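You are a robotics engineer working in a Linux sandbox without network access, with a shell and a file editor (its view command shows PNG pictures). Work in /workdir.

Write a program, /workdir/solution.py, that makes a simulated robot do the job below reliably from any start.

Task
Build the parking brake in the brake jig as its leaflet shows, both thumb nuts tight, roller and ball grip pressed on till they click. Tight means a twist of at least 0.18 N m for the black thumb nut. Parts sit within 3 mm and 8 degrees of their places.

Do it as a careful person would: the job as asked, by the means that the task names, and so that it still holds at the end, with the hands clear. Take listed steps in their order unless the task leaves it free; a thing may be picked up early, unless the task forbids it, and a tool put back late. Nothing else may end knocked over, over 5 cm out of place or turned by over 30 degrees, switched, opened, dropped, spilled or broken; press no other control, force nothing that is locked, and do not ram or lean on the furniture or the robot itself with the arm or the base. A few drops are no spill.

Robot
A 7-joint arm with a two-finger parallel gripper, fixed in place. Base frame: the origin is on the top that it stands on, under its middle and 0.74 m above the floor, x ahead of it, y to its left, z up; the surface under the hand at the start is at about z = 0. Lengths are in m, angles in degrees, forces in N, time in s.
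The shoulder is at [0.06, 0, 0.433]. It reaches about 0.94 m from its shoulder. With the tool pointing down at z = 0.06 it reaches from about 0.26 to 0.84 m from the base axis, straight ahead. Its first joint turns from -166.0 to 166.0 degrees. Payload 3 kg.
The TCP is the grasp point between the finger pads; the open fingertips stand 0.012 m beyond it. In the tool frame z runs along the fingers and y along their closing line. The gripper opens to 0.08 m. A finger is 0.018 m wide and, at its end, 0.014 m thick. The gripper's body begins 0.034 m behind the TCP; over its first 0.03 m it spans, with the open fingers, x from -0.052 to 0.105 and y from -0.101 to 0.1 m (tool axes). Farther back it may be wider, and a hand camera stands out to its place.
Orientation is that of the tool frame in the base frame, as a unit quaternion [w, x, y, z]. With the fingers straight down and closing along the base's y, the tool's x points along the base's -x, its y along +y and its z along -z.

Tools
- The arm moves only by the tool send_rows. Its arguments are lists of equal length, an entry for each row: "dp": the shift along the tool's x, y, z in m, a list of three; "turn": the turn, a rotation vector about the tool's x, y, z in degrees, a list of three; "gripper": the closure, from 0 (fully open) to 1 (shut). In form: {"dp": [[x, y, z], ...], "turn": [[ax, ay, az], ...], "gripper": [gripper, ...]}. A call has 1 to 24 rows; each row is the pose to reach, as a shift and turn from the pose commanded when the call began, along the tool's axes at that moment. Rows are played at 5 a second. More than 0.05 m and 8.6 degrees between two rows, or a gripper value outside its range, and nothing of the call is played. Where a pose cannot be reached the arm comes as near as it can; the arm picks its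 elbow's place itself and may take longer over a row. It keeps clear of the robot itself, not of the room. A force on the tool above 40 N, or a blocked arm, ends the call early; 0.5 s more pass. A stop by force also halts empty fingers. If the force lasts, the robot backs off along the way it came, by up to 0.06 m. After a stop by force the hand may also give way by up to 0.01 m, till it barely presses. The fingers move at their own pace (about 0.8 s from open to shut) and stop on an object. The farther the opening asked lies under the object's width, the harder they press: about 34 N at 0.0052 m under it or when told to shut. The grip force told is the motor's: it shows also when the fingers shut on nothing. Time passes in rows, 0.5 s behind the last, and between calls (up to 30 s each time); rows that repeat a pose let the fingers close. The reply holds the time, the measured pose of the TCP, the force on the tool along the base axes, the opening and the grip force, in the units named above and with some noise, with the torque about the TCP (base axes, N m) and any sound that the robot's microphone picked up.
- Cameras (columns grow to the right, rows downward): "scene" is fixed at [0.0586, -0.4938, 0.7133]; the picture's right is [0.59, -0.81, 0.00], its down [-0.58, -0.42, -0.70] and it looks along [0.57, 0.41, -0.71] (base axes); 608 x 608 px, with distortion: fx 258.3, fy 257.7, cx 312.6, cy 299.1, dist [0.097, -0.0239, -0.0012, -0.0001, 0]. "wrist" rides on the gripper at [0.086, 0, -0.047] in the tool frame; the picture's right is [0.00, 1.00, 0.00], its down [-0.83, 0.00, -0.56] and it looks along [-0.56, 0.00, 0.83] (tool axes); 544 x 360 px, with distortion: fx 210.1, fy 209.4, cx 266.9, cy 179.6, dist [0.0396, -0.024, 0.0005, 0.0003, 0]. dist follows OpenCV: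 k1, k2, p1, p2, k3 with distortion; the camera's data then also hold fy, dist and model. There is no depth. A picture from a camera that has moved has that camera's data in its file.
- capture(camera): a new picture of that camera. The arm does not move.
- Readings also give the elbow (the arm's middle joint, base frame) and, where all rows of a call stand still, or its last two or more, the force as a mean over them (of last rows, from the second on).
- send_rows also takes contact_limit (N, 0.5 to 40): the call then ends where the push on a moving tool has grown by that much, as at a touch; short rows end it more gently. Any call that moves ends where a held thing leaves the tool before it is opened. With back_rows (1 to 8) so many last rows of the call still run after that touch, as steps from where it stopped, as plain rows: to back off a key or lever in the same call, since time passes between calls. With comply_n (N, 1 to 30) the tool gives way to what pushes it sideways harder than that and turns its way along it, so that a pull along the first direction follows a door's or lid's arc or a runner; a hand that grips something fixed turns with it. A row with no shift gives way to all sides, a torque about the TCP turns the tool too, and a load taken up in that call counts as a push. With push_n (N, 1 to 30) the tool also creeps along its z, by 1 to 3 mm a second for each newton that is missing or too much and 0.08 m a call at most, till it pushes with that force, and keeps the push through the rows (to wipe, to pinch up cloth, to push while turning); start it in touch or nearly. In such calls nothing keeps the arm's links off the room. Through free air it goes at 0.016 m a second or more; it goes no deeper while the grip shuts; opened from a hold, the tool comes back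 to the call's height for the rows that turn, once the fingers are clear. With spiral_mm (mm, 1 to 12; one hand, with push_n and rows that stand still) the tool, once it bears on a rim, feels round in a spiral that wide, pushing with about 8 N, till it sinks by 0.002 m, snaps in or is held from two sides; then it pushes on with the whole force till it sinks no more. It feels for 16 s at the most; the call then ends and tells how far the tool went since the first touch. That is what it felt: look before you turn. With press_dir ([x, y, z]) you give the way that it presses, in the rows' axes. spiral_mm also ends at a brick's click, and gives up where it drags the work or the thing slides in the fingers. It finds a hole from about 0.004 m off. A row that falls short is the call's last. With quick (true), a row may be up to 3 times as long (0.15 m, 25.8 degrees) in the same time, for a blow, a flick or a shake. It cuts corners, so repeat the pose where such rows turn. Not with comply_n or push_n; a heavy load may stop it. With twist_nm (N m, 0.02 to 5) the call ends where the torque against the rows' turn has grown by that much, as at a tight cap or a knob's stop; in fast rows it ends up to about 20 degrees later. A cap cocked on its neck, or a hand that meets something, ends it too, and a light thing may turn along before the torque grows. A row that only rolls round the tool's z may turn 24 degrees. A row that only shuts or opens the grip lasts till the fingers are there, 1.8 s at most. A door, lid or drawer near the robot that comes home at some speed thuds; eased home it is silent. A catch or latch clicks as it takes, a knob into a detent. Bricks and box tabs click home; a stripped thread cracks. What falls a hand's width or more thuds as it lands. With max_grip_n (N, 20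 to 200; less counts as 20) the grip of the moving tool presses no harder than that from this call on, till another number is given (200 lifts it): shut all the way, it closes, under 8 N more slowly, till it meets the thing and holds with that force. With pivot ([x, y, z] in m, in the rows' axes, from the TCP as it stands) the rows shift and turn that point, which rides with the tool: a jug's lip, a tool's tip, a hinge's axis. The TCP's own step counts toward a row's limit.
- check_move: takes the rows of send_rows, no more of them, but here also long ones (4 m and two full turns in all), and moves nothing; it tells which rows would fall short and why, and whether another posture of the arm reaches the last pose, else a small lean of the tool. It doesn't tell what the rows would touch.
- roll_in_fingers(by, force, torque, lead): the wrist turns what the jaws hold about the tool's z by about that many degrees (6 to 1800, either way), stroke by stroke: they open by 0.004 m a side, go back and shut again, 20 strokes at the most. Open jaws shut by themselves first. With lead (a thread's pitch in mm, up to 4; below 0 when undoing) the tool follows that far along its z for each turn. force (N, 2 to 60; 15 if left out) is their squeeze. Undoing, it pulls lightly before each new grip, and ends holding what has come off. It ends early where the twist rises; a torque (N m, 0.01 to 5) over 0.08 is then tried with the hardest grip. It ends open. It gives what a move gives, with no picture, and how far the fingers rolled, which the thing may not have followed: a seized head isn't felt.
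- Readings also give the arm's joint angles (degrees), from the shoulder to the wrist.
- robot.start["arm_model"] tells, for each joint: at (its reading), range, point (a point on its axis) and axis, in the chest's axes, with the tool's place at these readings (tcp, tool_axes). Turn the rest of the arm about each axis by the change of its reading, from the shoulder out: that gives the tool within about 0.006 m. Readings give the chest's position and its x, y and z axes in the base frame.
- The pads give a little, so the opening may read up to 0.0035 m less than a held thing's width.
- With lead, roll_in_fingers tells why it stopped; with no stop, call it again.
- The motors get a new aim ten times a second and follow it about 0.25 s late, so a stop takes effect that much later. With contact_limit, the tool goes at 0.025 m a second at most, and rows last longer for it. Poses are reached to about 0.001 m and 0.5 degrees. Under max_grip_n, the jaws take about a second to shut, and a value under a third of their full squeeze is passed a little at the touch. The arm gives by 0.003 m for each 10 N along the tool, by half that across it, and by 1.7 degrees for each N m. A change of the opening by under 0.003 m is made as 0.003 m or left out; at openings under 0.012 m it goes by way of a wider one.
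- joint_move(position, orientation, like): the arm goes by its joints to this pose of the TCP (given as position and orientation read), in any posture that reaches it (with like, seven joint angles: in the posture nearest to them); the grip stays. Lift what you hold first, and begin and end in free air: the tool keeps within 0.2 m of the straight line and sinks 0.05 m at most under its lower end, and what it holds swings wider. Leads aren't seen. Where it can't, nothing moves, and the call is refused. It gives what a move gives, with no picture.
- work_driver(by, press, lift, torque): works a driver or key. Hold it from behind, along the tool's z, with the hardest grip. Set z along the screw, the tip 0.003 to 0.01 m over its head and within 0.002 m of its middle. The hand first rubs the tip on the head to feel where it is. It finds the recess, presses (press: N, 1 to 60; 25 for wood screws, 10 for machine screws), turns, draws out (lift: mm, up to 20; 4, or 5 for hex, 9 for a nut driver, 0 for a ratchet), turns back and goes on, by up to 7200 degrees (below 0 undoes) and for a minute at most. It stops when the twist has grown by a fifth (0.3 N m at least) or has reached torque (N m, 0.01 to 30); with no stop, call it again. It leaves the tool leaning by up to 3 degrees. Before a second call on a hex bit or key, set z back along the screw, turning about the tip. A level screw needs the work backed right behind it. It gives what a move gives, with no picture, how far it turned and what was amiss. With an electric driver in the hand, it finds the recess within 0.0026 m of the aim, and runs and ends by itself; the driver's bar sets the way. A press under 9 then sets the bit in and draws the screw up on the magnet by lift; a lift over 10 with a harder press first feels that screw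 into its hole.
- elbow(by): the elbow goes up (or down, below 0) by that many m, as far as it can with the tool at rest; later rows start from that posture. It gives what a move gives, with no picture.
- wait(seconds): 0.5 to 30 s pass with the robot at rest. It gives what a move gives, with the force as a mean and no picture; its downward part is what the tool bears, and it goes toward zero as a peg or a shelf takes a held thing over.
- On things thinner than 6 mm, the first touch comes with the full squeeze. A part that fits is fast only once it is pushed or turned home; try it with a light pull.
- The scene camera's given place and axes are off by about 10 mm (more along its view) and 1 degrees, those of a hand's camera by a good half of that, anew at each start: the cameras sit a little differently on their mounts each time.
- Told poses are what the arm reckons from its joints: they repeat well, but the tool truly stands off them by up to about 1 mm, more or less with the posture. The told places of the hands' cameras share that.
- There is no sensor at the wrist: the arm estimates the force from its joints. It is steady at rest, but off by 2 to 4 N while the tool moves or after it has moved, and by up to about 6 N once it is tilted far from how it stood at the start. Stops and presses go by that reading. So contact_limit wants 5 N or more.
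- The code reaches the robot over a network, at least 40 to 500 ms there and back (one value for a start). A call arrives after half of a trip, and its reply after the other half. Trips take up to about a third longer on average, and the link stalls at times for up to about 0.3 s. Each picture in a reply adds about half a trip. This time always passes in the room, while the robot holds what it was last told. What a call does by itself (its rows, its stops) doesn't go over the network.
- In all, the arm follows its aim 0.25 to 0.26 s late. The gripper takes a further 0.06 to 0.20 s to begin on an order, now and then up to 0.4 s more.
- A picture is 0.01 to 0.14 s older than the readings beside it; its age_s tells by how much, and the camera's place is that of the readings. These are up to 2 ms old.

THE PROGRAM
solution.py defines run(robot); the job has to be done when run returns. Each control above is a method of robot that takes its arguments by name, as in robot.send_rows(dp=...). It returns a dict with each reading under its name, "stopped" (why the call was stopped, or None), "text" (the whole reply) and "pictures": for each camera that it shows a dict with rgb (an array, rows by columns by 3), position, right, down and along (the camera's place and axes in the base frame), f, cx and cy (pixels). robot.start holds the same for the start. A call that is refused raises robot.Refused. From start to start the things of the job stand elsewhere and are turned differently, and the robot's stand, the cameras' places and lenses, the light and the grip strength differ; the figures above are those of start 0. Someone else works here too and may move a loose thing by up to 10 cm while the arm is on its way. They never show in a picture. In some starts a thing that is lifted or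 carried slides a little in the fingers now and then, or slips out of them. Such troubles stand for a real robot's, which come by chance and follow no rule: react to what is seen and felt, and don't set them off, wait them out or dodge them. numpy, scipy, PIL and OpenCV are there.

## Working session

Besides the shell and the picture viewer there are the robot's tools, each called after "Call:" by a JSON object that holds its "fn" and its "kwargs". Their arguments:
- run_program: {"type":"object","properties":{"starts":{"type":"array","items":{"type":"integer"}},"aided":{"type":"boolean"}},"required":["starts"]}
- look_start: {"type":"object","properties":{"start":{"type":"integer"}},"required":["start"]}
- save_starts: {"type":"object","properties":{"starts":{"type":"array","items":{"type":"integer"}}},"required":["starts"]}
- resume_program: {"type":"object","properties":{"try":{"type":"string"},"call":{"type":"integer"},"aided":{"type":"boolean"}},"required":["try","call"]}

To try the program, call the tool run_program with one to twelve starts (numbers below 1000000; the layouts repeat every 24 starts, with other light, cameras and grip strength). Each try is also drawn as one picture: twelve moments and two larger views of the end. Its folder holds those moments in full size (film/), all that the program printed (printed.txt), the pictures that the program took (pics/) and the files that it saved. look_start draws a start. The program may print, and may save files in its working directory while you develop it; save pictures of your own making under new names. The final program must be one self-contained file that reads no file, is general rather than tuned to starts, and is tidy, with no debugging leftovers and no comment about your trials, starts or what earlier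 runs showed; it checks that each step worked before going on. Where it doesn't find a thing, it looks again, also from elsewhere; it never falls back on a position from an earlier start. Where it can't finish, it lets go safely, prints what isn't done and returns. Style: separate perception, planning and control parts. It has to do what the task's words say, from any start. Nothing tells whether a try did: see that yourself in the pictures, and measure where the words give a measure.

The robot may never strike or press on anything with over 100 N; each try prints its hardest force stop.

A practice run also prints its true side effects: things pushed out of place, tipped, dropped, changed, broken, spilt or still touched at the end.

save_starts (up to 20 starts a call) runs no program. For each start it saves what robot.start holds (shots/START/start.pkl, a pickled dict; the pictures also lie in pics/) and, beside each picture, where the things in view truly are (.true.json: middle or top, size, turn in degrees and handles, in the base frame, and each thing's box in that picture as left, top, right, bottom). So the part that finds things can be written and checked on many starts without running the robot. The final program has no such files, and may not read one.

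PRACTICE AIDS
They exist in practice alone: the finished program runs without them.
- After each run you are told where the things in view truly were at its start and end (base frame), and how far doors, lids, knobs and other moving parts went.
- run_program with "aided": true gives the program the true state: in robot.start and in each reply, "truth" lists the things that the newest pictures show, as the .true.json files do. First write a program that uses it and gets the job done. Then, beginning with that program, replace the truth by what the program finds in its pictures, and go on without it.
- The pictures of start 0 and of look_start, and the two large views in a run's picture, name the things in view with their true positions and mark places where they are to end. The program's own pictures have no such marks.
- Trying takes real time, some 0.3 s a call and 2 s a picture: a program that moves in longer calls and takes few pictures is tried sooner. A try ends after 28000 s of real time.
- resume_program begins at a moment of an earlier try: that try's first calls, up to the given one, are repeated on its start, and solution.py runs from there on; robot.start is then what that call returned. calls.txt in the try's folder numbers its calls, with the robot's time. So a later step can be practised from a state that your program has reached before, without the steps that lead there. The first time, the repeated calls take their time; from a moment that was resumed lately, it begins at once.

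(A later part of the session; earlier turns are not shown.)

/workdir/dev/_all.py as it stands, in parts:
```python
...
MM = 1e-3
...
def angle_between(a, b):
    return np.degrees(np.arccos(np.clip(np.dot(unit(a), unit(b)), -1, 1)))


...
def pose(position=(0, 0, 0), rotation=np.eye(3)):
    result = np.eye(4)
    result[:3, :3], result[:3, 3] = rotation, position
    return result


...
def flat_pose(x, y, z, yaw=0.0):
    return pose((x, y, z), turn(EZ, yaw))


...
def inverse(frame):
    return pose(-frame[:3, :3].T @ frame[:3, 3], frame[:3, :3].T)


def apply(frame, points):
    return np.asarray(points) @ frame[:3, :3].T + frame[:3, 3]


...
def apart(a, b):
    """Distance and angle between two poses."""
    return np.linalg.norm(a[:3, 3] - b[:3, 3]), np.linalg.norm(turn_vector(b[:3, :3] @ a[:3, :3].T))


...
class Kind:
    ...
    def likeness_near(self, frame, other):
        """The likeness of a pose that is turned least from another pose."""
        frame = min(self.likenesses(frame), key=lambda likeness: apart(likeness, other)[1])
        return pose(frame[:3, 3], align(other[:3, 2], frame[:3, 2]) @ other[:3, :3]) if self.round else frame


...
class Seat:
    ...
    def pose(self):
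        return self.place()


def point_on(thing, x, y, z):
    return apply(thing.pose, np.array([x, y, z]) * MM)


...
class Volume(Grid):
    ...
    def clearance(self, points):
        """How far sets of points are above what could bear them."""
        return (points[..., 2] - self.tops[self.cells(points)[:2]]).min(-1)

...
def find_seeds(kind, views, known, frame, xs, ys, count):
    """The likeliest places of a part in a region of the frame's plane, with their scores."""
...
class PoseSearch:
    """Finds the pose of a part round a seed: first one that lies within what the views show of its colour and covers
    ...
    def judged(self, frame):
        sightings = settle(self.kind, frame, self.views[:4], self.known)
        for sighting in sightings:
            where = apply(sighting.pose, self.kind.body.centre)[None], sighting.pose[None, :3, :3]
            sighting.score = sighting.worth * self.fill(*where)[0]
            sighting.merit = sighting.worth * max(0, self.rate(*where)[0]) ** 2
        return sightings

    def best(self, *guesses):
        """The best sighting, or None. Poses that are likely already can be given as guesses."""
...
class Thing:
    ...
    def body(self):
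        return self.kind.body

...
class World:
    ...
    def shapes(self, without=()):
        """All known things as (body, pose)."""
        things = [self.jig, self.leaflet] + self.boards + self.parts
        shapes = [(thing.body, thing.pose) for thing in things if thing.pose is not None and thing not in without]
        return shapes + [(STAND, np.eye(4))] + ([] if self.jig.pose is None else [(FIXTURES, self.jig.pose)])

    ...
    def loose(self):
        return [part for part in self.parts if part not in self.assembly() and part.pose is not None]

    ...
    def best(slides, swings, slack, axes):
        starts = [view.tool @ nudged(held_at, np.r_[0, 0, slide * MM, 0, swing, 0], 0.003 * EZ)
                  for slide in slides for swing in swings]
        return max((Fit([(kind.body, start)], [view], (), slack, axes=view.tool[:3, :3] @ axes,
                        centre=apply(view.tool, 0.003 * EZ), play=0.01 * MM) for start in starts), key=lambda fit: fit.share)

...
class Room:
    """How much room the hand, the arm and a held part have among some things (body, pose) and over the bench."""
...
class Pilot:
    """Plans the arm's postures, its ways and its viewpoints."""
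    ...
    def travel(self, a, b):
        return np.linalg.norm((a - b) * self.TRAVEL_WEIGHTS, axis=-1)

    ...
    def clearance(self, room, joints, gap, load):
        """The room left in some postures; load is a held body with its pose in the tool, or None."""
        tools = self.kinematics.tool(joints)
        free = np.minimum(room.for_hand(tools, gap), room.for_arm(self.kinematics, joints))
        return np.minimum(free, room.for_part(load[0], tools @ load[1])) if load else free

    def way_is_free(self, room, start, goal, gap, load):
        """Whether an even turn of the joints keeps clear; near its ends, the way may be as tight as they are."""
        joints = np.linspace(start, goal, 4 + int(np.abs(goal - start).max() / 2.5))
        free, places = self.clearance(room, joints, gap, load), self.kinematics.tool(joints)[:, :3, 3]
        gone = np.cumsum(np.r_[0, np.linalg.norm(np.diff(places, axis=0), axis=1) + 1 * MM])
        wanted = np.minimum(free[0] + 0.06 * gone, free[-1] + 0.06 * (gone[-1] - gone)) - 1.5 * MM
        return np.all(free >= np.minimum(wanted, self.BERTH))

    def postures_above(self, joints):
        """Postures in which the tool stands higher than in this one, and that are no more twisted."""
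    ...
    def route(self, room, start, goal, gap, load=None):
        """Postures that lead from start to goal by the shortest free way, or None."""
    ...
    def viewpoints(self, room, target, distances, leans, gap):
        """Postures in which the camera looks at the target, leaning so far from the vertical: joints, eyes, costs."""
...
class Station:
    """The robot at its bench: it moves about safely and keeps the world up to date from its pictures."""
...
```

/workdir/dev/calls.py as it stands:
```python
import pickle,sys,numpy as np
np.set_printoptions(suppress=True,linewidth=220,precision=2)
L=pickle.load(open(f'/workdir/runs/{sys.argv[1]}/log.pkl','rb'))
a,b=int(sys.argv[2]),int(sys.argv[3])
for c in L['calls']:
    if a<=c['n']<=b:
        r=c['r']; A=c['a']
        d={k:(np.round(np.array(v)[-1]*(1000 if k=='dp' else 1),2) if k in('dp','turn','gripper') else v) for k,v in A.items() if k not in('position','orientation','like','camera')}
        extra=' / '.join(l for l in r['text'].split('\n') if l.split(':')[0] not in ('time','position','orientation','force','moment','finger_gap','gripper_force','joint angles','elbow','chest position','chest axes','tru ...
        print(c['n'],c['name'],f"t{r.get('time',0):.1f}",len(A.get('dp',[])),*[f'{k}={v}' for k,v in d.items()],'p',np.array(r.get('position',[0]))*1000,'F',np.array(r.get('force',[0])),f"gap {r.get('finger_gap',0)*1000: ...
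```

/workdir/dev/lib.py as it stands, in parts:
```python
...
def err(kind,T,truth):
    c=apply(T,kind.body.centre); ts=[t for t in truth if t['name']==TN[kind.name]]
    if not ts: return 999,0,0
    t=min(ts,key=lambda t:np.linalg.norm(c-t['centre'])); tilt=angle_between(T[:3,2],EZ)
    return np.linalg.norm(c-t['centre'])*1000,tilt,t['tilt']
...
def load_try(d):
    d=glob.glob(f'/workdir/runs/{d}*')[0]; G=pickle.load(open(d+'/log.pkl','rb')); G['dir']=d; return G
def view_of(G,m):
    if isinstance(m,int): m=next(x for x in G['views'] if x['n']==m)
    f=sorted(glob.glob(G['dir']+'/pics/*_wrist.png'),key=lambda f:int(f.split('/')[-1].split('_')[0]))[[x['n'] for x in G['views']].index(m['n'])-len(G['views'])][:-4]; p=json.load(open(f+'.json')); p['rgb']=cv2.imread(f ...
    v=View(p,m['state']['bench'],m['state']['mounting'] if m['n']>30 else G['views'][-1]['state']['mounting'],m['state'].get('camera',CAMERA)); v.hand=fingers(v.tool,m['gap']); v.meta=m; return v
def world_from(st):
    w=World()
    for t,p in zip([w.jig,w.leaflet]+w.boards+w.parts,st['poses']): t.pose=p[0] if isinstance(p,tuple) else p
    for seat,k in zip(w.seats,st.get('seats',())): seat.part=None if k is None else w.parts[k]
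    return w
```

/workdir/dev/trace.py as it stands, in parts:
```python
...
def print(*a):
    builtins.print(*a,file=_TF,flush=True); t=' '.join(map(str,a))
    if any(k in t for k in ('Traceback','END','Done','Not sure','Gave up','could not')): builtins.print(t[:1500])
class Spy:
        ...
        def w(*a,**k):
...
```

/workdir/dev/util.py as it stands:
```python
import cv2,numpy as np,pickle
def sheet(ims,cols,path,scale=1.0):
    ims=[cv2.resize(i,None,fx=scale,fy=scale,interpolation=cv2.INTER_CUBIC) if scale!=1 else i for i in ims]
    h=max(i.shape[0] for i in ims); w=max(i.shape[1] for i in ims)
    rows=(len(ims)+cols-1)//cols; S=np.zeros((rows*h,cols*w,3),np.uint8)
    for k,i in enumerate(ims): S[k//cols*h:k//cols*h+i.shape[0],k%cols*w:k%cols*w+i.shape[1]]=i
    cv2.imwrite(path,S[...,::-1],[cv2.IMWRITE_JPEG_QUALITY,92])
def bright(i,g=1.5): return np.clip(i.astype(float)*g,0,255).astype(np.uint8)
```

```bash
cd /workdir/dev && cat > t50.py <<'E'
"""inspect regression: the guess's sighting against the search's best"""
from lib import *
for d in sys.argv[1:]:
    G=load_try(d); V=G['views']; k=0
    while k<len(V):
        m=V[k]
        if not(m['tags'] and m['tags'][-1].startswith('inspect')): k+=1; continue
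        grp=[m]
        while len(grp)<3 and k+len(grp)<len(V) and V[k+len(grp)]['tags']==m['tags']: grp.append(V[k+len(grp)])
        k+=len(grp)
        name=m['tags'][-1][8:]; w=world_from(m['state']); views=[view_of(G,x) for x in grp]
        cand=[p for p in w.loose() if p.name==name]
        if not cand or len(views)<2: continue
        def off(p): return sum(angle_between(p.centre-v.eye,v.pose[:3,2]) for v in views)
        p=min(cand,key=off); S=PoseSearch(p.kind,views,w.shapes([p]),p.centre)
        if len(S.views)<2 or len(S.rays)<20: continue
        g=max(S.judged(p.pose),key=lambda s:s.merit); dist,ang=apart(g.pose,p.kind.likeness_near(p.pose,g.pose))
        if g.score>.45 and g.merit>.35 and dist<2*MM: continue
        b=S.best(p.pose); tr=[t for x in grp for t in x['truth']]
        db,ab=apart(g.pose,p.kind.likeness_near(b.pose,g.pose))
        if db<1*MM and ab<5: continue
        f=lambda s:'%.2f/%.2f err %.1f tilt %.0f/%.0f'%(s.score,s.merit,*err(p.kind,s.pose,tr))
        print(d,m['n'],name,'guess',f(g),'moved %.1f %.0f'%(dist*1e3,ang),'| best',f(b),flush=True)
E
export OMP_NUM_THREADS=1; (python3 t50.py 026_start12{0,1,2,4,5} 023_start11{1,3} > v/o1.txt 2>&1 &  python3 t50.py 026_start1{09,10} 023_start1{19,27,29,30} > v/o2.txt 2>&1; wait); cat v/o1.txt v/o2.txt
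```

```text
026_start120 631 collar guess 0.00/0.00 err 304.6 tilt 40/0 moved 2.2 2 | best 0.01/0.01 err 279.1 tilt 0/0
026_start120 698 collar guess 0.34/0.22 err 1.1 tilt 0/0 moved 0.2 0 | best 0.33/0.23 err 4.8 tilt 35/0
026_start120 726 collar guess 0.36/0.33 err 1.7 tilt 52/0 moved 3.2 7 | best 0.82/0.76 err 0.8 tilt 0/0
026_start121 481 collar guess 0.39/0.22 err 1.0 tilt 0/0 moved 0.3 0 | best 0.40/0.24 err 4.1 tilt 39/0
026_start121 503 collar guess 0.38/0.25 err 4.5 tilt 40/0 moved 1.2 1 | best 0.40/0.26 err 4.5 tilt 38/0
026_start124 995 roller guess 0.78/0.69 err 1.4 tilt 90/90 moved 5.6 12 | best 0.78/0.69 err 1.4 tilt 90/90
023_start111 346 bush guess 0.37/0.36 err 0.9 tilt 39/42 moved 0.4 2 | best 0.40/0.39 err 1.4 tilt 52/42
023_start111 563 link guess 0.49/0.47 err 1.3 tilt 28/0 moved 3.4 6 | best 0.81/0.80 err 0.9 tilt 0/0
023_start113 872 thumb nut guess 0.12/0.09 err 6.2 tilt 65/0 moved 5.5 14 | best 0.88/0.86 err 0.7 tilt 0/0
026_start110 341 lever guess 0.01/0.00 err 96.2 tilt 15/0 moved 3.4 16 | best 0.70/0.60 err 0.3 tilt 0/0
023_start119 197 roller guess 0.44/0.31 err 1.1 tilt 89/89 moved 0.2 0 | best 0.45/0.32 err 1.1 tilt 91/89
023_start127 400 shoe arm guess 0.00/0.00 err 86.5 tilt 0/0 moved 2.8 2 | best 0.60/0.49 err 0.3 tilt 0/0
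023_start127 723 thumb nut guess 0.37/0.27 err 3.4 tilt 26/90 moved 4.6 22 | best 0.58/0.42 err 0.5 tilt 93/90
023_start127 755 thumb nut guess 0.15/0.10 err 4.7 tilt 74/0 moved 6.5 24 | best 0.81/0.73 err 0.5 tilt 0/0
023_start129 403 lever guess 0.01/0.00 err 78.0 tilt 0/0 moved 8.7 9 | best 0.73/0.66 err 0.7 tilt 0/0
023_start130 561 collar guess 0.38/0.19 err 0.8 tilt 0/0 moved 0.3 0 | best 0.44/0.25 err 4.5 tilt 34/0
023_start130 716 collar guess 0.45/0.39 err 2.8 tilt 146/0 moved 1.4 4 | best 0.79/0.73 err 0.7 tilt 0/0
```

```bash
cd /workdir && python3 - <<'E'
import re,glob
for f in sorted(glob.glob('runs/02[236]_*/trace.txt')):
    first=True
    for l in open(f):
        if 'build_in' in l: first=False
        m=re.search(r'saw (.*) score (\S+) .*err\[(.*)\] tilt (\d+)/(\d+)',l)
        if m:
            a,b=int(m[4]),int(m[5]); e=max(abs(float(x)) for x in m[3].split())
            if m[1] in('collar','link'): a=min(a,180-a); b=min(b,180-b)
            if abs(a-b)>9 or e>2.5: print(f[5:17],'FIRST' if first else '     ',l.strip())
E
sed -n 225,275p runs/026_start122/trace.txt | cut -c1-260
```

```text
022_start103       saw bush score 0.31/0.30 [-266. -214.    6.] err[ 0.13 -1.58 -0.46] tilt 12/0
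022_start103       saw bush score 0.30/0.30 [-266. -215.    6.] err[-1.26 -0.97 -0.37] tilt 12/0
022_start103       saw bush score 0.24/0.24 [-258. -222.    6.] err[-0.86  0.18 -0.71] tilt 12/0
022_start107       saw thumb nut score 0.17/0.07 [37. 36. 56.] err[44.73 30.36 -4.24] tilt 170/0
022_start107       saw thumb nut score 0.17/0.07 [37. 36. 57.] err[45.1  30.19 -3.08] tilt 168/0
023_start111       saw bush score 0.40/0.39 [-328. -107.   10.] err[-0.01 -0.82 -1.17] tilt 52/42
023_start127 FIRST saw thumb nut score 0.35/0.25 [310.  43.  11.] err[ 0.7  -1.32 -2.42] tilt 22/90
023_start127       saw thumb nut score 0.42/0.17 [-6. 24. 72.] err[ 0.89 -1.1   0.2 ] tilt 0/11
023_start127       saw thumb nut score 0.38/0.15 [-7. 24. 70.] err[ 0.87 -0.09 -1.73] tilt 0/11
023_start130       saw collar score 0.44/0.25 [156. -99.  28.] err[-0.97  0.83  4.33] tilt 34/0
026_start120 FIRST saw collar score 0.33/0.12 [-152.   45.   20.] err[257.22 164.74  -3.78] tilt 40/0
026_start120       saw collar score 0.33/0.23 [147. -77.  28.] err[-1.62  1.66  4.23] tilt 35/0
026_start121       saw collar score 0.40/0.24 [144. -77.  28.] err[0.22 0.57 4.07] tilt 39/0
026_start121       saw collar score 0.40/0.26 [147. -78.  28.] err[-0.69  1.03  4.33] tilt 38/0
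    built thumb nut [0. 0. 0.] rv[0. 0. 0.] err[-0.28  0.81  0.65] tilt 0/0
#795 t1568 cpu202 build_in thumb nut
    saw thumb nut score 0.77/0.25 [219. 193.   8.] err[-0.4   1.07 -0.35] tilt 0/0
  #806 t1585 cpu205 take thumb nut thumb nut
    grip PINCH lean 43 ways 2 2 w 25.9 cost 5.2 q[ -24.   60.   12.  106.  -14.  -26. -185.]
    sight [-0.07  0.31  0.02] err[-0.47  1.38 -0.33] tilt 0/0
    #818 in hand share 0.72 moved [-0.01 -0.01  0.21] rv[ 0. -0.  0.] gap 24.7
  #818 t1614 cpu211 put_on thumb nut
  #818 t1614 cpu211 put_aside 
    #822 in hand share 0.75 moved [-0.02  0.12  0.03] rv[ 0. -0.  0.] gap 24.5
    #824 send_rows {'contact_limit': 7} p[ 344.  -360.5   19.4] F[0.6 2.1 0.4] M[-0.27  0.05  0.34] gap24.5 turn: [170.0, -220.0] / stopped in row 10: touch's line, as far along as the tool got
#826 t1632 cpu212 build_in thumb nut
    saw thumb nut score 0.84/0.76 [  69. -299.    8.] err[ 0.01  0.92 -0.35] tilt 0/0
  #837 t1651 cpu212 take thumb nut thumb nut
    grip lean 0 ways 1 1 w 25.6 cost 0.2 q[-56.  34.  -1. 134.   2.  12.  39.]
    sight [ 0.18  0.44 -0.02] err[ 0.19  1.36 -0.37] tilt 0/0
    #848 in hand share 0.67 moved [-0.   -0.03 -0.12] rv[ 0. -0.  0.] gap 24.7
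  #848 t1671 cpu213 put_on thumb nut
    #852 in hand share 0.44 moved [-0.01  0.02  0.03] rv[-0. -0.  0.] gap 24.7
      view off [-0.17  0.02 -0.2 ] rv[ 0.23 -0.23 -0.14] mount[0.82 1.67]-1.6 lever[-0.13  0.48]-0.4 shoe [0.62 0.34]-0.8
    #855 in hand share 0.53 moved [0.   0.   0.01] rv[-0. -0.  0.] gap 24.7
      view off [-0.18  0.27 -0.31] rv[ 0.18 -0.19 -0.1 ] mount[0.78 1.83]-1.8 lever[-0.27  0.5 ]-0.5 shoe [0.65 0.3 ]-0.8
    #857 send_rows {'contact_limit': 7} p[ 535.5 -126.8   76.3] F[-0.3  1.7  0.3] M[-0.32  0.1  -0.1 ] gap24.7 turn: [210.0, -210.0] / stopped in row 7: touch's line, as far along as the tool got
    slide_on True off [ 0.03 -0.14  7.11] F[-0.3  1.7  0.3]
  #857 t1684 cpu213 screw_on 
    #858 send_rows {'twist_nm': 0.25} p[ 535.5 -126.8   76.2] F[-1.2  2.4  0.9] M[-0.39 -0.09 -0.05] gap24.7 turn: [190.0, -230.0] / stopped in row 3: the torque grew by the amount asked; the commanded pose is now the measured one
    #874 send_rows {'twist_nm': 0.25} p[ 535.3 -126.8   74.6] F[-0.3  1.7  0.2] M[-0.21  0.01 -0.06] gap25.3 turn: [210.0, -210.0] / stopped in row 8: the torque grew by the amount asked; the commanded pose is now the measured one
    #882 send_rows {'twist_nm': 0.25} p[ 535.7 -126.7   74.3] F[-0.8  2.8 -0.6] M[-0.26 -0.06  0.09] gap25.1 turn: [250.0, -170.0] / stopped in row 3: the torque grew by the amount asked; the commanded pose is now the measured one
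    #886 send_rows {'twist_nm': 0.25} p[ 535.4 -127.2   74. ] F[ 1.   1.  -1.5] M[-0.1   0.24  0.09] gap24.7 turn: [240.0, -180.0] / stopped in row 4: the torque grew by the amount asked; the commanded pose is now the measured one
Trying again: the thumb nut did not go onto its seat.
#923 t1823 cpu214 recover 
#925 t1827 cpu214 build_in thumb nut
  #925 t1827 cpu214 put_on thumb nut
  #925 t1827 cpu214 put_aside 
    #928 in hand share 0.72 moved [ 0.01 -0.03  0.87] rv[-0. -0.  0.] gap 24.5
    #930 send_rows {'contact_limit': 7} p[ 335.6 -356.3   17. ] F[1.3 0.6 1.5] M[-0.01  0.18  0.22] gap24.5 turn: [160.0, -270.0] / stopped in row 10: touch's line, as far along as the tool got
#932 t1841 cpu214 build_in thumb nut
    saw thumb nut score 0.85/0.76 [  69. -300.    8.] err[ 0.43  1.08 -0.35] tilt 0/0
  #942 t1857 cpu214 take thumb nut thumb nut
    grip lean 0 ways 1 1 w 25.6 cost 0.2 q[-55.  34.  -1. 134.   2.  12.  34.]
    sight [ 0.04  0.44 -0.01] err[ 0.47  1.52 -0.36] tilt 0/0
    #953 in hand share 0.66 moved [-0.   -0.06 -0.77] rv[ 0. -0. -0.] gap 24.7
  #953 t1877 cpu215 put_on thumb nut
    #957 in hand share 0.49 moved [-0.01  0.04 -0.  ] rv[ 0. -0. -0.] gap 24.7
      view off [-0.38  0.32 -0.86] rv[ 0.32 -0.32  0.07] mount[0.95 1.67]-1.3 lever[-0.5   0.18]-0.6 shoe [1.1  0.06]-0.4
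    #960 in hand share 0.55 moved [ 0.01 -0.02  0.04] rv[ 0. -0. -0.] gap 24.7
      view off [-0.32  0.33 -0.49] rv[ 0.23 -0.32  0.  ] mount[0.86 1.54]-1.3 lever[-0.61  0.21]-0.4 shoe [1.15 0.1 ]-0.3
    #962 send_rows {'contact_limit': 7} p[ 536.1 -126.4   75.8] F[ 1.4 -0.1 -0.9] M[0.04 0.39 0.11] gap24.7 turn: [210.0, -210.0] / stopped in row 7: touch's line, as far along as the tool got
    slide_on True off [ 0.44 -0.03  7.71] F[ 1.4 -0.1 -0.9]
  #962 t1890 cpu216 screw_on 
    #971 send_rows {'twist_nm': 0.25} p[ 535.8 -126.4   74.7] F[-0.8  0.9 -1.6] M[ 0.03 -0.07 -0.16] gap24.7 turn: [230.0, -190.0] / stopped in row 5: the torque grew by the amount asked; the commanded pose is now the measured one
```

```bash
cd /workdir && grep -h "built thumb nut" runs/02[2356]_*/trace.txt | sed 's/.*err//' | tr -d '[]' | awk '{print $3}' | sort | uniq -c; ls runs | tail -22; for r in runs/019*; do echo $r; cut -c1-220 $r/trace.txt | tail -60; done
```

```text
      1 0.56
      1 0.6
      1 0.63
      2 0.64
      3 0.65
      1 0.66
      2 0.67
      4 0.68
      2 0.69
      1 0.7
      2 0.71
      2 0.72
      3 0.73
      2 0.74
      3 0.75
      1 0.8
      1 1.1
      1 1.13
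022_start106
022_start107
022_start96
022_start97
022_start98
022_start99
023_start111
023_start113
023_start115
023_start119
023_start127
023_start129
023_start130
024_start127
025_start127
026_start109
026_start110
026_start120
026_start121
026_start122
026_start124
026_start125
runs/019_start12
    [('ke mount', [0.44, 0.308, 0.039], -2.0, 0), ('humb nut', [0.467, 0.289, 0.06], 12.0, 0)]
    #807 send_rows {} p[466.2 288.4  69.6] F[-0.2  0.3 -1.3] M[0.05 0.08 0.47] gap25.1 turn: [160.0, -260.0]
    [('ke mount', [0.44, 0.308, 0.039], -3.0, 0), ('humb nut', [0.467, 0.289, 0.06], 12.0, 0)]
    #809 send_rows {} p[466.3 288.6  69.5] F[-1.3  1.6 -0.5] M[-0.01  0.13  0.42] gap25.2 turn: [150.0, -270.0]
    [('ke mount', [0.44, 0.308, 0.039], -3.0, 0), ('humb nut', [0.467, 0.289, 0.06], 12.0, 0)]
    #811 send_rows {} p[466.2 288.7  69.6] F[0.2 1.1 0.3] M[-0.14 -0.19  0.43] gap24.7 turn: [140.0, -280.0]
    [('ke mount', [0.44, 0.308, 0.039], -3.0, 0), ('humb nut', [0.467, 0.289, 0.06], 12.0, 0)]
    #813 send_rows {} p[466.4 288.9  69.6] F[ 1.4  0.5 -1.5] M[0.16 0.05 0.24] gap25.4 turn: [130.0, -290.0]
    [('ke mount', [0.44, 0.308, 0.039], -3.0, 0), ('humb nut', [0.467, 0.289, 0.06], 11.0, 0)]
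    #815 send_rows {} p[466.4 288.8  69.5] F[ 1.2 -0.1 -1.4] M[0.16 0.01 0.1 ] gap36.3 mean force: [1.32, 0.09, -1.43] / turn: [130.0, -290.0]
    #816 wait {'seconds': 0.5} p[466.4 288.9  69.6] F[ 1.2  0.  -1.4] M[0.15 0.03 0.09] gap36.3 mean force: [1.29, -0.05, -1.43]
    #817 send_rows {} p[466.5 288.6  69.9] F[ 0.3 -0.4 -0.3] M[ 0.01 -0.21  0.27] gap36.3 turn: [210.0, -210.0]
    #818 send_rows {} p[466.2 288.6  69.6] F[ 0.9  0.1 -1.1] M[ 0.   -0.03  0.27] gap36.3 turn: [290.0, -130.0]
    #819 send_rows {} p[466.6 288.5  69.9] F[ 0.7  0.7 -1.5] M[ 0.02 -0.02  0.23] gap36.3 turn: [310.0, -110.0]
    #820 send_rows {} p[466.7 288.8  70.2] F[ 1.4  1.5 -1. ] M[-0.03  0.08  0.26] gap25.4 mean force: [1.14, 1.33, -1.33] / turn: [310.0, -110.0]
grip 27.6 [   1.8   42.3   25.9  127.9  -54.5   20.8 -103.3]
    #821 send_rows {} p[466.5 289.2  70. ] F[ 0.4  0.5 -0.8] M[0.08 0.19 0.15] gap24.8 turn: [290.0, -130.0]
    [('ke mount', [0.44, 0.308, 0.039], -2.0, 0), ('humb nut', [0.467, 0.289, 0.06], 11.0, 0)]
    #823 send_rows {} p[466.2 289.2  70.1] F[ 2.4  0.2 -1.1] M[0.21 0.04 0.41] gap25.1 turn: [280.0, -140.0]
    [('ke mount', [0.44, 0.308, 0.039], -3.0, 0), ('humb nut', [0.467, 0.289, 0.06], 11.0, 0)]
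    #825 send_rows {} p[466.4 289.   70.2] F[ 2.1  2.7 -0.6] M[0.01 0.1  0.34] gap25.2 turn: [270.0, -150.0]
    [('ke mount', [0.44, 0.308, 0.039], -3.0, 0), ('humb nut', [0.467, 0.288, 0.06], 11.0, 0)]
    #827 send_rows {} p[466.8 288.6  70.1] F[ 3.4  1.2 -1.2] M[-0.07 -0.04  0.37] gap24.7 turn: [260.0, -160.0]
    [('ke mount', [0.44, 0.308, 0.039], -3.0, 0), ('humb nut', [0.467, 0.289, 0.06], 11.0, 0)]
    #829 send_rows {} p[466.8 288.9  70. ] F[ 2.   0.9 -0.3] M[-0.06  0.21  0.3 ] gap25.4 turn: [250.0, -170.0]
    [('ke mount', [0.44, 0.308, 0.039], -3.0, 0), ('humb nut', [0.467, 0.289, 0.06], 11.0, 0)]
    #831 send_rows {} p[466.9 288.8  69.9] F[2.3 0.6 0. ] M[-0.12  0.19  0.28] gap24.8 turn: [230.0, -190.0]
    [('ke mount', [0.44, 0.308, 0.039], -2.0, 0), ('humb nut', [0.467, 0.289, 0.06], 11.0, 0)]
    #833 send_rows {} p[466.8 288.6  69.9] F[ 0.5 -0.5  0.3] M[ 0.06 -0.09  0.51] gap25.0 turn: [220.0, -200.0]
    [('ke mount', [0.44, 0.308, 0.039], -3.0, 0), ('humb nut', [0.467, 0.289, 0.06], 11.0, 0)]
    #835 send_rows {} p[466.7 289.1  69.9] F[ 1.2  0.1 -1.1] M[-0.1  -0.05  0.39] gap25.2 turn: [210.0, -210.0]
    [('ke mount', [0.44, 0.308, 0.039], -3.0, 0), ('humb nut', [0.467, 0.289, 0.06], 10.0, 0)]
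    #837 send_rows {} p[466.5 288.3  69.8] F[ 0.6 -0.3  0.7] M[-0.02 -0.06  0.34] gap24.7 turn: [200.0, -220.0]
    [('ke mount', [0.44, 0.308, 0.039], -3.0, 0), ('humb nut', [0.467, 0.289, 0.06], 10.0, 0)]
    #839 send_rows {} p[466.4 288.5  69.8] F[ 0.5  0.2 -1.1] M[-0.12 -0.01  0.37] gap25.4 turn: [190.0, -230.0]
    [('ke mount', [0.44, 0.308, 0.039], -3.0, 0), ('humb nut', [0.467, 0.289, 0.06], 10.0, 0)]
    #841 send_rows {} p[466.4 288.7  69.8] F[ 0.2 -0.6 -0.4] M[ 0.02 -0.16  0.24] gap25.0 turn: [170.0, -250.0]
    [('ke mount', [0.44, 0.308, 0.039], -2.0, 0), ('humb nut', [0.467, 0.289, 0.06], 10.0, 0)]
    #843 send_rows {} p[466.4 288.8  69.7] F[-0.4  0.  -0.2] M[ 0.03 -0.02  0.43] gap25.0 turn: [160.0, -260.0]
    [('ke mount', [0.44, 0.308, 0.039], -3.0, 0), ('humb nut', [0.467, 0.289, 0.06], 10.0, 0)]
    #845 send_rows {} p[466.4 288.9  69.7] F[ 1.1  1.7 -0.8] M[0.03 0.12 0.37] gap25.2 turn: [150.0, -270.0]
    [('ke mount', [0.44, 0.308, 0.039], -3.0, 0), ('humb nut', [0.467, 0.289, 0.06], 10.0, 0)]
    #847 send_rows {} p[466.2 289.   69.7] F[-0.3 -0.6  0. ] M[-0.06 -0.07  0.39] gap24.7 turn: [140.0, -280.0]
    [('ke mount', [0.44, 0.308, 0.039], -3.0, 0), ('humb nut', [0.467, 0.289, 0.06], 10.0, 0)]
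    #849 send_rows {} p[466.2 288.9  69.7] F[ 0.6 -1.1 -0.8] M[0.03 0.01 0.2 ] gap35.7 mean force: [0.31, -0.89, -0.5] / turn: [140.0, -280.0]
    #850 wait {'seconds': 0.5} p[466.2 289.   69.7] F[ 0.6 -1.  -0.9] M[0.02 0.   0.2 ] gap35.7 mean force: [0.62, -1.07, -0.81]
    #851 roll_in_fingers {'by': 90, 'torque': 0.2, 'force': 60} p[466.3 288.7  69.6] F[ 1.4  0.7 -0.2] M[0.   0.04 0.  ] gap38.7 mean force: [1.42, 0.73, -0.17] / fingers rolled: 1.0 / strokes: 2 / stopped: the twist at 
ROLL 0.2 the twist at the wrist rose to the torque asked for [-2.65 -2.   -0.17]
    [('ke mount', [0.44, 0.308, 0.039], -2.0, 0), ('ke cover', [0.439, 0.282, 0.049], -3.0, 0), ('humb nut', [0.467, 0.289, 0.06], 10.0, 0)]
    #853 roll_in_fingers {'by': 90, 'torque': 0.3, 'force': 60} p[466.4 289.2  69.6] F[ 0.9 -0.2 -1.6] M[0.   0.06 0.14] gap38.7 mean force: [1.0, -0.17, -1.51] / fingers rolled: 29.0 / strokes: 2 / stopped: the twist at
ROLL 0.3 the twist at the wrist rose to the torque asked for [-2.55 -1.5  -0.17]
    [('ke mount', [0.44, 0.308, 0.039], -2.0, 0), ('ke cover', [0.439, 0.282, 0.049], -3.0, 0), ('humb nut', [0.467, 0.289, 0.06], 10.0, 0)]
    #855 roll_in_fingers {'by': 90, 'torque': 0.5, 'force': 60} p[467.6 290.1  69.7] F[ 0.2 -1.  -2.2] M[ 0.18 -0.13  0.18] gap38.7 mean force: [0.3, -1.2, -2.13] / fingers rolled: 90.0 / strokes: 2
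ROLL 0.5 None [-1.35 -0.6  -0.07]
    [('ke mount', [0.44, 0.308, 0.039], -2.0, 0), ('ke cover', [0.438, 0.282, 0.049], -3.0, 0), ('humb nut', [0.467, 0.289, 0.06], 9.0, 0)]
    #857 roll_in_fingers {'by': 90, 'torque': 1.0, 'force': 60} p[467.9 289.3  69.5] F[ 2.2  0.  -0.6] M[0.03 0.03 0.12] gap38.7 mean force: [2.16, -0.12, -0.63] / fingers rolled: 90.0 / strokes: 2
ROLL 1.0 None [-1.05 -1.4  -0.27]
    [('ke mount', [0.441, 0.308, 0.039], -2.0, 0), ('ke cover', [0.44, 0.282, 0.049], -3.0, 0), ('humb nut', [0.468, 0.289, 0.06], 9.0, 0)]
END 858
!! cpu 8
```

```bash
cd /workdir/dev && sed -n 1,20p ../runs/026_start120/trace.txt | cut -c1-150; sed -n 176,190p ../runs/026_start120/trace.txt | cut -c1-150; sed -n 14,22p ../runs/026_start110/trace.txt | cut -c1-150; cat > t51.py <<'E'
from lib import *
G=load_try(sys.argv[1]); V=[m for m in G['views'] if m['tags'][0].startswith('take_stock')]
st=G['states'][min(k for k in G['states'] if k>20)]; w=world_from(st)
for m in V: m['state']['mounting']=st['mounting']
views=[view_of(G,m) for m in V][1:]; tr=[t for m in V for t in m['truth']]
p=w.parts[3]; old=p.pose; known=w.shapes(w.parts[3:])
seeds=[s for _,s in find_seeds(p.kind,views[:21],known,w.jig.pose,*Station.BENCH,3)]+[point_on(w.boards[1],-67.5,y,23) for y in (-33,-89)]
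for vs in (views[:21],views):
  for s in seeds:
    S=PoseSearch(p.kind,vs,known,s); b=S.best()
    print((apply(inverse(w.jig.pose),s)*1e3).round(), b and ('%.2f/%.2f worth %.2f'%(b.score,b.merit,b.worth),np.round(err(p.kind,b.pose,tr))),[v.meta['n'] for v in S.views])
  for y in (-33,-89):
    T=w.boards[1].pose@flat_pose(-67.5*MM,y*MM,18*MM); S=PoseSearch(p.kind,vs,known,apply(T,p.body.centre))
    for b in S.judged(T): print('peg',y,'%.2f/%.2f worth %.2f'%(b.score,b.merit,b.worth),np.round(err(p.kind,b.pose,tr)),apart(b.pose,T))
E
OMP_NUM_THREADS=1 python3 t51.py 026_start120
```

```text
#0 t0 cpu3 take_stock 
    saw link score 0.81/0.72 [247. -76.  21.] err[-1.01 -0.07 -0.6 ] tilt 0/0
    saw cover score 0.77/0.63 [247.  -6.  21.] err[-1.24 -0.29 -0.15] tilt 0/0
    saw collar score 0.39/0.31 [147. -75.  23.] err[-0.57  0.27 -0.65] tilt 0/0
    saw collar score 0.33/0.12 [-152.   45.   20.] err[257.22 164.74  -3.78] tilt 40/0
    saw lever score 0.51/0.48 [-181.  182.   18.] err[-1.02 -0.76 -0.29] tilt 6/7
    saw ball grip score 0.78/0.75 [ 86. 145.  15.] err[-0.52 -0.18 -0.03] tilt 81/82
    saw bush score 0.60/0.59 [-89. -33.  21.] err[-0.15  0.45 -0.2 ] tilt 0/0
    saw bush score 0.55/0.54 [-165. -130.    7.] err[-0.56 -0.68 -0.2 ] tilt 0/0
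    saw mount score 0.54/0.44 [-242.  -72.   35.] err[ 0.21 -0.55 -0.1 ] tilt 0/0
    saw roller score 0.54/0.42 [  4. -47.  25.] err[-0.68  0.18  0.06] tilt 90/89
    saw thumb nut score 0.83/0.70 [359.  -3.   8.] err[-0.52  0.83 -0.35] tilt 0/0
    saw thumb nut score 0.39/0.30 [47. 28. 22.] err[-0.56 -0.56 -0.35] tilt 0/0
    saw shoe arm score 0.38/0.12 [-160.   50.   33.] err[-0.69 -0.13  0.  ] tilt 0/0
#147 t343 cpu139 build_in mount
    saw bush score 0.62/0.61 [-89. -33.  21.] err[-0.34  0.11 -0.2 ] tilt 0/0
  #157 t362 cpu139 take bush
    grip lean 0 ways 1 1 w 11.8 cost 6.1 q[  7.  26.   0. 151.  -0.   3.   2.]
    sight [ 0.34  0.26 -0.  ] err[-0.    0.37 -0.2 ] tilt 0/0
    #168 in hand share 0.68 moved [ 0.01 -0.03  0.4 ] rv[ 0.  0. -0.] gap 11.2
      view off [-0.06 -0.19  0.34] rv[-0.04  0.03 -0.03] mount[-0.36  0.33]-0.8 lever[-0.08  0.16]0.4 shoe [-0.67 -0.58]0.1
      sits link True share 0.72 shown 2.8 [-0.31  0.27  0.24] rv[0.2 0.1 0.2]
    built link [-0.26  0.22  0.  ] rv[0.  0.  0.3] err[-0.41  0.59 -0.51] tilt 0/0
#628 t1183 cpu212 build_in collar
    MISSED collar score 0.01/0.01  err[257.22 164.74  -3.78] tilt 40/0
  #638 t1201 cpu213 find_again collar
    saw collar score 0.41/0.33 [147. -20.  23.] err[-0.41 -0.16 -0.65] tilt 0/0
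    saw collar score 0.45/0.26 [147. -20.  23.] err[-0.36 -0.11 -0.65] tilt 0/0
  #668 t1260 cpu224 take collar collar
    grip lean 10 ways 1 1 w 17.8 cost 1.5 q[-47.  23.  -5. 170. -45.  -5.  53.]
    sight [-0.07 -0.49 -0.01] err[-0.43 -0.6  -0.66] tilt 0/0
    #679 in hand share 0.46 moved [-0.02 -0.06 -0.26] rv[-0.  0. -0.] gap 16.9
  #679 t1287 cpu230 put_on collar
    #683 in hand share 0.73 moved [-0.01  0.02  0.1 ] rv[-0. -0. -0.] gap 16.9
      view off [-0.49 -0.28  0.55] rv[ 0.08  0.03 -0.02] mount[-0.28  0.37]-0.7 lever[-0.05  0.02]0.3 shoe [-0.38 -0.68]0.2
    saw shoe arm score 0.50/0.35 [-184. -129.   23.] err[0.95 0.54 0.  ] tilt 0/0
#120 t263 cpu130 build_in mount
    MISSED thumb nut score 0.00/0.00  err[-0.07  0.7  -0.35] tilt 0/0
  #120 t263 cpu131 find_again thumb nut
    MISSED thumb nut score 0.00/0.00  
    saw thumb nut score 0.36/0.33 [-25.  41.  22.] err[-0.13  0.54 -0.35] tilt 0/0
    saw thumb nut score 0.39/0.35 [-24.  41.  22.] err[ 0.02  0.7  -0.35] tilt 0/0
  #160 t362 cpu150 take thumb nut
    grip lean 0 ways 1 1 w 25.6 cost 6.1 q[ 40.  34.   0. 131.  -1.  16.  33.]
[-178.   60.   20.] ('0.39/0.17 worth 0.41', array([332.,  35.,   0.])) [29, 47, 21, 32, 25]
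[-165.   52.   20.] ('0.38/0.15 worth 0.43', array([332.,  40.,   0.])) [29, 47, 21, 32, 12]
[-149.   43.   20.] ('0.35/0.13 worth 0.40', array([298., 142.,   0.])) [29, 21, 47, 6, 12]
[149. -20.  23.] ('0.37/0.37 worth 0.63', array([1., 0., 0.])) [69, 66, 44, 6, 18]
[150. -76.  23.] ('0.07/0.09 worth 0.32', array([ 5., 33.,  0.])) [69, 44, 66, 59, 12]
peg -33 0.37/0.38 worth 0.63 [1. 0. 0.] (np.float64(0.002610460866803577), np.float64(2.220891087636972))
peg -89 -0.20/0.00 worth 0.65 [1. 0. 0.] (np.float64(0.0027327698097596945), np.float64(0.415452883102094))
[-178.   60.   20.] ('0.29/0.12 worth 0.32', array([331.,  32.,   0.])) [88, 81, 84, 91, 147]
[-165.   52.   20.] ('0.33/0.14 worth 0.35', array([305.,  40.,   0.])) [91, 84, 81, 94, 88]
[-149.   43.   20.] ('0.30/0.12 worth 0.36', array([292.,  40.,   0.])) [91, 84, 94, 81, 147]
[149. -20.  23.] ('0.31/0.28 worth 0.58', array([1., 0., 0.])) [69, 75, 78, 66, 143]
[150. -76.  23.] ('0.08/0.10 worth 0.41', array([3., 0., 0.])) [69, 78, 75, 66, 44]
peg -33 0.30/0.28 worth 0.58 [1. 0. 0.] (np.float64(0.0026529659093102115), np.float64(3.2900495434999284))
peg -89 -0.19/0.00 worth 0.62 [1. 0. 0.] (np.float64(0.0027442923384206424), np.float64(5.674073128019893))
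```

```bash
cd /workdir/dev && cat ../src/d2_room.py; python3 calls.py 026_start110 116 128 260
```

```text
# ======================================================================================================================
# Planning: room for the hand, and ways through it
# ======================================================================================================================

class Room:
    """How much room the hand, the arm and a held part have among some things (body, pose) and over the bench."""
    PALM_MARGIN, ARM_MARGIN, PLENTY = 3 * MM, 8 * MM, 0.03

    def __init__(self, things, floor=0.0):
        self.things, self.floor = things, floor
        self.large = [(solid, inverse(frame)) for body, frame in things for solid in body.solids if solid.large]
        points = np.vstack([apply(frame, body.surface) for body, frame in things])
        self.points = points[points[:, 2] > 0.5 * MM]
        self.tree = cKDTree(self.points)

    def from_large(self, points, near=0.06):
        """The distance of points from the bench and from the large solids."""
        room, flat = points[..., 2] - self.floor, points.reshape(-1, 3)
        middle = (flat.min(0) + flat.max(0)) / 2
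        for solid, back in self.large:
            if solid.distance(apply(back, middle)) < np.linalg.norm(flat.max(0) - middle) + near:
                room = np.minimum(room, solid.distance(apply(back, points)))
        return room

    def for_points(self, points):
        return np.minimum(self.from_large(points), self.tree.query(points, distance_upper_bound=0.12)[0])

    def for_hand(self, tools, gaps):
        return in_batches(self._for_hand, tools, np.broadcast_to(gaps, len(tools)), size=100)

    def _for_hand(self, tools, gaps):
        axes, places = tools[:, :3, :3], tools[:, None, :3, 3]
        tips = FINGER.corners + gaps[:, None, None] / 2 * EY
        tips = np.concatenate([tips, tips * (1, -1, 1)], 1) @ axes.transpose(0, 2, 1) + places
        palms = PALM.corners @ axes.transpose(0, 2, 1) + places
        room = np.minimum(self.from_large(tips).min(1), self.from_large(palms).min(1) - self.PALM_MARGIN)
        corners = np.concatenate([tips, palms], 1).reshape(-1, 3)
        near = np.all((self.points > corners.min(0) - self.PLENTY) & (self.points < corners.max(0) + self.PLENTY), 1)
        local = (axes.transpose(0, 2, 1) @ self.points[near].T - (places @ axes).transpose(0, 2, 1)).astype(np.float32)
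        return np.minimum(room, hand_distance(*local.swapaxes(0, 1), gaps, self.PALM_MARGIN))

    def for_arm(self, kinematics, joints):
        return (self.for_points(kinematics.spheres(joints)) - kinematics.SPHERES[:, 4]).min(-1) - self.ARM_MARGIN

    def for_part(self, body, frames):
        points = body.surface[::1 + len(body.surface) // 150]
        return self.for_points(points @ frames[:, :3, :3].transpose(0, 2, 1) + frames[:, None, :3, 3]).min(1)

    def for_load(self, kind, frames):
        """The room round a part that is drawn out of its place, up to a few mm; below 0 where it would catch."""
        axes, places = frames[:, :3, :3], frames[:, None, :3, 3]
        skins = kind.body.surface[::1 + len(kind.body.surface) // 150] @ axes.transpose(0, 2, 1) + places
        near = np.all((self.points > skins.min((0, 1)) - 5 * MM) & (self.points < skins.max((0, 1)) + 5 * MM), 1)
        depths = kind.distances[kind.grid.cells((self.points[near] - places) @ axes)]
        return np.minimum(self.from_large(skins).min(1), depths.min(1, initial=4 * MM))


def hand_distance(x, y, z, gaps, palm_margin):
    """How near sets of points, each in the frame of its tool, come to the hand; up to Room.PLENTY."""
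    room, y = np.full(len(x), Room.PLENTY), np.abs(y)
    for body, ys, margin in ((FINGER, y - gaps[:, None].astype(np.float32) / 2, 0), (PALM, y, palm_margin)):
        for solid in body.solids:
            boxed = np.zeros(x.shape, np.float32)
            for values, low, high in zip((x, ys, z), solid.corners.min(0).tolist(), solid.corners.max(0).tolist()):
                np.maximum(boxed, np.abs(values - (low + high) / 2) - (high - low) / 2, out=boxed)
            rows, columns = np.divmod(np.flatnonzero(boxed < np.maximum(room + margin, 1 * MM)[:, None]), max(x.shape[1], 1))
            points = np.c_[x[rows, columns], ys[rows, columns], z[rows, columns]]
            np.minimum.at(room, rows, solid.distance(points) - margin)
    return room


class Pilot:
    """Plans the arm's postures, its ways and its viewpoints."""
    TRAVEL_WEIGHTS = np.array([1.0, 1.0, 0.7, 0.7, 0.5, 0.5, 0.35]) / 90
    BERTH, HOMES = 0.018, ((5, 145, 30), (-20, 140, 60), (-25, 158, 47))

    def __init__(self, start):
        self.kinematics = Kinematics(start)

    def travel(self, a, b):
        return np.linalg.norm((a - b) * self.TRAVEL_WEIGHTS, axis=-1)

    def postures(self, room, tools, rise=0.0):
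        """Joint angles for tool poses, and their awkwardness; infinite where the arm can't get there. They are chosen
        so that the tool can also rise from there."""
        def rated(wrists):
            postures = kinematics.solve(tools, wrists)
            costs = kinematics.awkwardness(postures)
            if rise:
                costs = (costs + np.minimum(kinematics.awkwardness(kinematics.solve(shifted(tools, rise * EZ), wrists)), 8)) / 2
            return postures, costs

        kinematics, rows = self.kinematics, np.arange(len(tools))
        if not len(tools):
            return np.zeros((0, 7)), np.zeros(0)
        coarse = rated(np.tile(np.arange(kinematics.low[6] + 4, kinematics.high[6], 9), (len(tools), 1)))
        fine = rated(np.nan_to_num(coarse[0][rows, coarse[1].argmin(1), 6:]) + np.array([-4.5, -3, -1.5, 1.5, 3, 4.5]))
        postures, costs = (np.concatenate(pair, 1) for pair in zip(coarse, fine))
        joints, best = np.zeros((len(tools), 7)), np.full(len(tools), np.inf)
        for column in np.argsort(costs, 1).T[[0, 6, 9, 12, 15]]:
            open_ = np.flatnonzero((best == np.inf) & (costs[rows, column] < np.inf))
            if len(open_):
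                open_ = open_[room.for_arm(kinematics, postures[open_, column[open_]]) > 0]
                joints[open_], best[open_] = postures[open_, column[open_]], costs[open_, column[open_]]
        return joints, best

    def follow(self, room, joints, tools):
        """The posture after the tool has gone through these poses, or None if the arm can't follow."""
        for tool in tools:
            before, joints = joints, self.kinematics.solve_near(tool, joints, 3)
            if joints is None or np.abs(joints - before).max() > 25 or room.for_arm(self.kinematics, joints) < 0:
                return None
        return joints

    def clearance(self, room, joints, gap, load):
        """The room left in some postures; load is a held body with its pose in the tool, or None."""
        tools = self.kinematics.tool(joints)
        free = np.minimum(room.for_hand(tools, gap), room.for_arm(self.kinematics, joints))
        return np.minimum(free, room.for_part(load[0], tools @ load[1])) if load else free

    def way_is_free(self, room, start, goal, gap, load):
        """Whether an even turn of the joints keeps clear; near its ends, the way may be as tight as they are."""
        joints = np.linspace(start, goal, 4 + int(np.abs(goal - start).max() / 2.5))
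        free, places = self.clearance(room, joints, gap, load), self.kinematics.tool(joints)[:, :3, 3]
        gone = np.cumsum(np.r_[0, np.linalg.norm(np.diff(places, axis=0), axis=1) + 1 * MM])
        wanted = np.minimum(free[0] + 0.06 * gone, free[-1] + 0.06 * (gone[-1] - gone)) - 1.5 * MM
        return np.all(free >= np.minimum(wanted, self.BERTH))

    def postures_above(self, joints):
        """Postures in which the tool stands higher than in this one, and that are no more twisted."""
        kinematics, tool = self.kinematics, self.kinematics.tool(joints)
        outward = (tool[:3, 3] - kinematics.shoulder) * (1, 1, 0)
        bearing, excess = np.degrees(np.arctan2(outward[1], outward[0])), np.linalg.norm(outward) - 0.5
        shifts = [rise * EZ - np.clip(excess, -rise, rise / 2) * unit(outward) for rise in (0.04, 0.09, 0.17)]
        shifts += [rise * EZ for rise in (0.05, 0.12, 0.2) if excess < 0]
        lifted = [kinematics.solve_near(shifted(tool, shift), joints, 15) for shift in shifts]
        lifted = [posture for posture in lifted if posture is not None
                  and kinematics.is_easy(posture, 168) >= kinematics.is_easy(joints, 168)]
        return lifted + [joints - (0, 8, 0, 0, 0, 0, 0)] + [np.r_[bearing, shoulder, 0, elbow, 0, wrist, joints[6]]
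                                                            for shoulder, elbow, wrist in self.HOMES]

    def route(self, room, start, goal, gap, load=None):
        """Postures that lead from start to goal by the shortest free way, or None."""
        if self.way_is_free(room, start, goal, gap, load):
            return [goal]
        stops = np.array([start, goal] + [posture for joints in (start, goal, (start + goal) / 2)
                                          for posture in self.postures_above(joints)])
        free = self.clearance(room, stops, gap, load)
        stops = stops[(np.arange(len(stops)) < 2) | (free > np.clip(free[:2].min() + 3 * MM, 6 * MM, self.BERTH))]
        lengths, checked = self.travel(stops[:, None], stops) + 0.2, set()
        lengths[0, 1] = np.inf
        for _ in range(70):
            before, path = dijkstra(lengths, indices=0, return_predecessors=True)[1], [1]
            while path[0] > 0:
                path.insert(0, before[path[0]])
            if path[0] < 0:
                break
            legs = [leg for leg in zip(path, path[1:]) if leg not in checked]
            if not legs:
                return list(stops[path[1:]])
            checked.add(legs[0])
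            if not self.way_is_free(room, *stops[list(legs[0])], gap, load):
                lengths[legs[0]] = lengths[legs[0][::-1]] = np.inf
        return None

    def viewpoints(self, room, target, distances, leans, gap):
        """Postures in which the camera looks at the target, leaning so far from the vertical: joints, eyes, costs."""
        aim = CAMERA[:3, :3] @ unit((0, -0.12, 1))
        choices = list(itertools.product(range(len(distances)), range(len(leans)), range(0, 360, 30)))
        axes = np.array([turn(EZ, yaw) @ DOWN @ turn(EY, angle_between(aim, EZ) - leans[k]) for _, k, yaw in choices])
        eyes = target - np.array([distances[k] for k, _, _ in choices])[:, None] * (axes @ aim)
        tools = np.array([pose(eye - rotation @ CAMERA[:3, 3], rotation) for eye, rotation in zip(eyes, axes)])
        free = room.for_hand(tools, gap) > self.BERTH
        joints, costs = self.postures(room, tools[free])
        costs += np.array([0.6 * near + 0.35 * lean for near, lean, _ in choices])[free] + 2 * (joints[:, 3] > 161)
        good = (costs < np.inf) & self.kinematics.is_easy(joints, 168)
        return joints[good], eyes[free][good], costs[good]
116 capture t0.0 0 p [0] F [0] gap 0.0 gf 0 
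117 joint_move t259.9 0 p [ 29.8 307.1 105.9] F [ 1.1  0.5 -0.4] gap 79.9 gf 0.0 
118 joint_move t262.2 0 p [ 10.7 319.4 117.3] F [ 1.2 -0.1  0. ] gap 79.9 gf 0.1 
119 wait t263.4 0 seconds=0.5 p [ 10.6 319.3 117.3] F [ 1.1 -0.1  0. ] gap 79.9 gf 0.0 mean force: [1.09, -0.05, 0.01]
120 capture t0.0 0 p [0] F [0] gap 0.0 gf 0 
121 joint_move t295.7 0 p [121.2 240.1 156.5] F [ 1.2 -0.9  0.5] gap 79.9 gf 0.0 
122 wait t296.8 0 seconds=0.5 p [121.1 240.2 156.4] F [ 1.5 -0.9  0.4] gap 79.9 gf 0.0 mean force: [1.43, -0.98, 0.45]
123 capture t0.0 0 p [0] F [0] gap 0.0 gf 0 
124 joint_move t302.1 0 p [367.4 122.1 209.1] F [ 0.   1.4 -0.1] gap 79.9 gf 0.1 
125 wait t303.2 0 seconds=0.5 p [367.3 122.3 209. ] F [ 0.   1.1 -0.1] gap 79.9 gf 0.1 mean force: [-0.03, 1.34, -0.15]
126 capture t0.0 0 p [0] F [0] gap 0.0 gf 0 
127 joint_move t305.0 0 p [536.8 104.3 214.7] F [ 0.3 -0.1  0.6] gap 79.9 gf 0.1 
128 wait t306.1 0 seconds=0.5 p [537.1 104.5 215. ] F [ 0.2 -0.1  0.8] gap 79.9 gf 0.1 mean force: [0.18, 0.04, 0.75]
```

```bash
cd /workdir/dev && cat ed.py && cat > t52.py <<'E'
from lib import *
G=load_try('026_start110'); st=G['states'][120]; w=world_from(st)
start=pickle.load(open(glob.glob('/workdir/shots/*/start.pkl')[0],'rb')); P=Pilot(start)
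js=[np.array(c['r']['joint angles']) for c in G['calls'] if c['n']<=120 and c['name']=='joint_move']; print(np.array(js[-5:]))
nut=min((p for p in w.parts if p.name=='thumb nut'),key=lambda p:np.linalg.norm(p.centre-w.jig.centre))
room=Room(w.shapes(),0.06); J,E,C=P.viewpoints(room,nut.centre,*Station.CLOSE,.08)
q=js[-1]; print(P.clearance(room,np.array([q]+P.postures_above(q)),.08,None)*1e3)
print([P.way_is_free(room,q,s,.08,None) for s in P.postures_above(q)])
for k in np.argsort(C+.5*P.travel(J,q))[:6]:
    t=time.time(); r=P.route(room,q,J[k],.08); print(J[k].round(),r and len(r),round(time.time()-t,2))
    if 'trail' in P.route.__code__.co_varnames: r=P.route(room,q,J[k],.08,None,js[-4:-1]); print('   trail',r and len(r))
E
OMP_NUM_THREADS=1 python3 t52.py
```

```text
def sub(f,a,b):
    f=f if '/' in f else __import__('glob').glob(f'/workdir/src/{f}*.py')[0]
    s=open(f).read(); assert s.count(a)==1,(f,a,s.count(a)); open(f,'w').write(s.replace(a,b))
[[  65.8  -24.9    1.8  158.     1.1   46.9    2.5]
 [  81.2   16.7   10.2  160.8    3.3    9.1   27.8]
 [  40.8   23.    32.   164.5  -29.     0.   -80. ]
 [  69.6   20.2   12.9  161.3  -47.8    6.1 -140.8]
 [  98.5   16.6   -5.   158.5  -62.6   12.6 -204.4]]
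[24.69 -0.29 17.79 -0.98 -9.19]
[np.True_, np.False_, np.False_, np.False_]
[ 37.  23.   6. 142.   2.  14. -79.] None 0.11
[ 38.  23.   5. 143.   0.  12. -48.] None 0.13
[  36.   24.    7.  141.   -0.   16. -108.] None 0.11
[  37.   24.    6.  140.   -2.   18. -136.] None 0.09
[ 41.  23.   2. 144.  -1.  11. -16.] None 0.15
[  40.   24.    4.  140.   -3.   19. -164.] None 0.1
```

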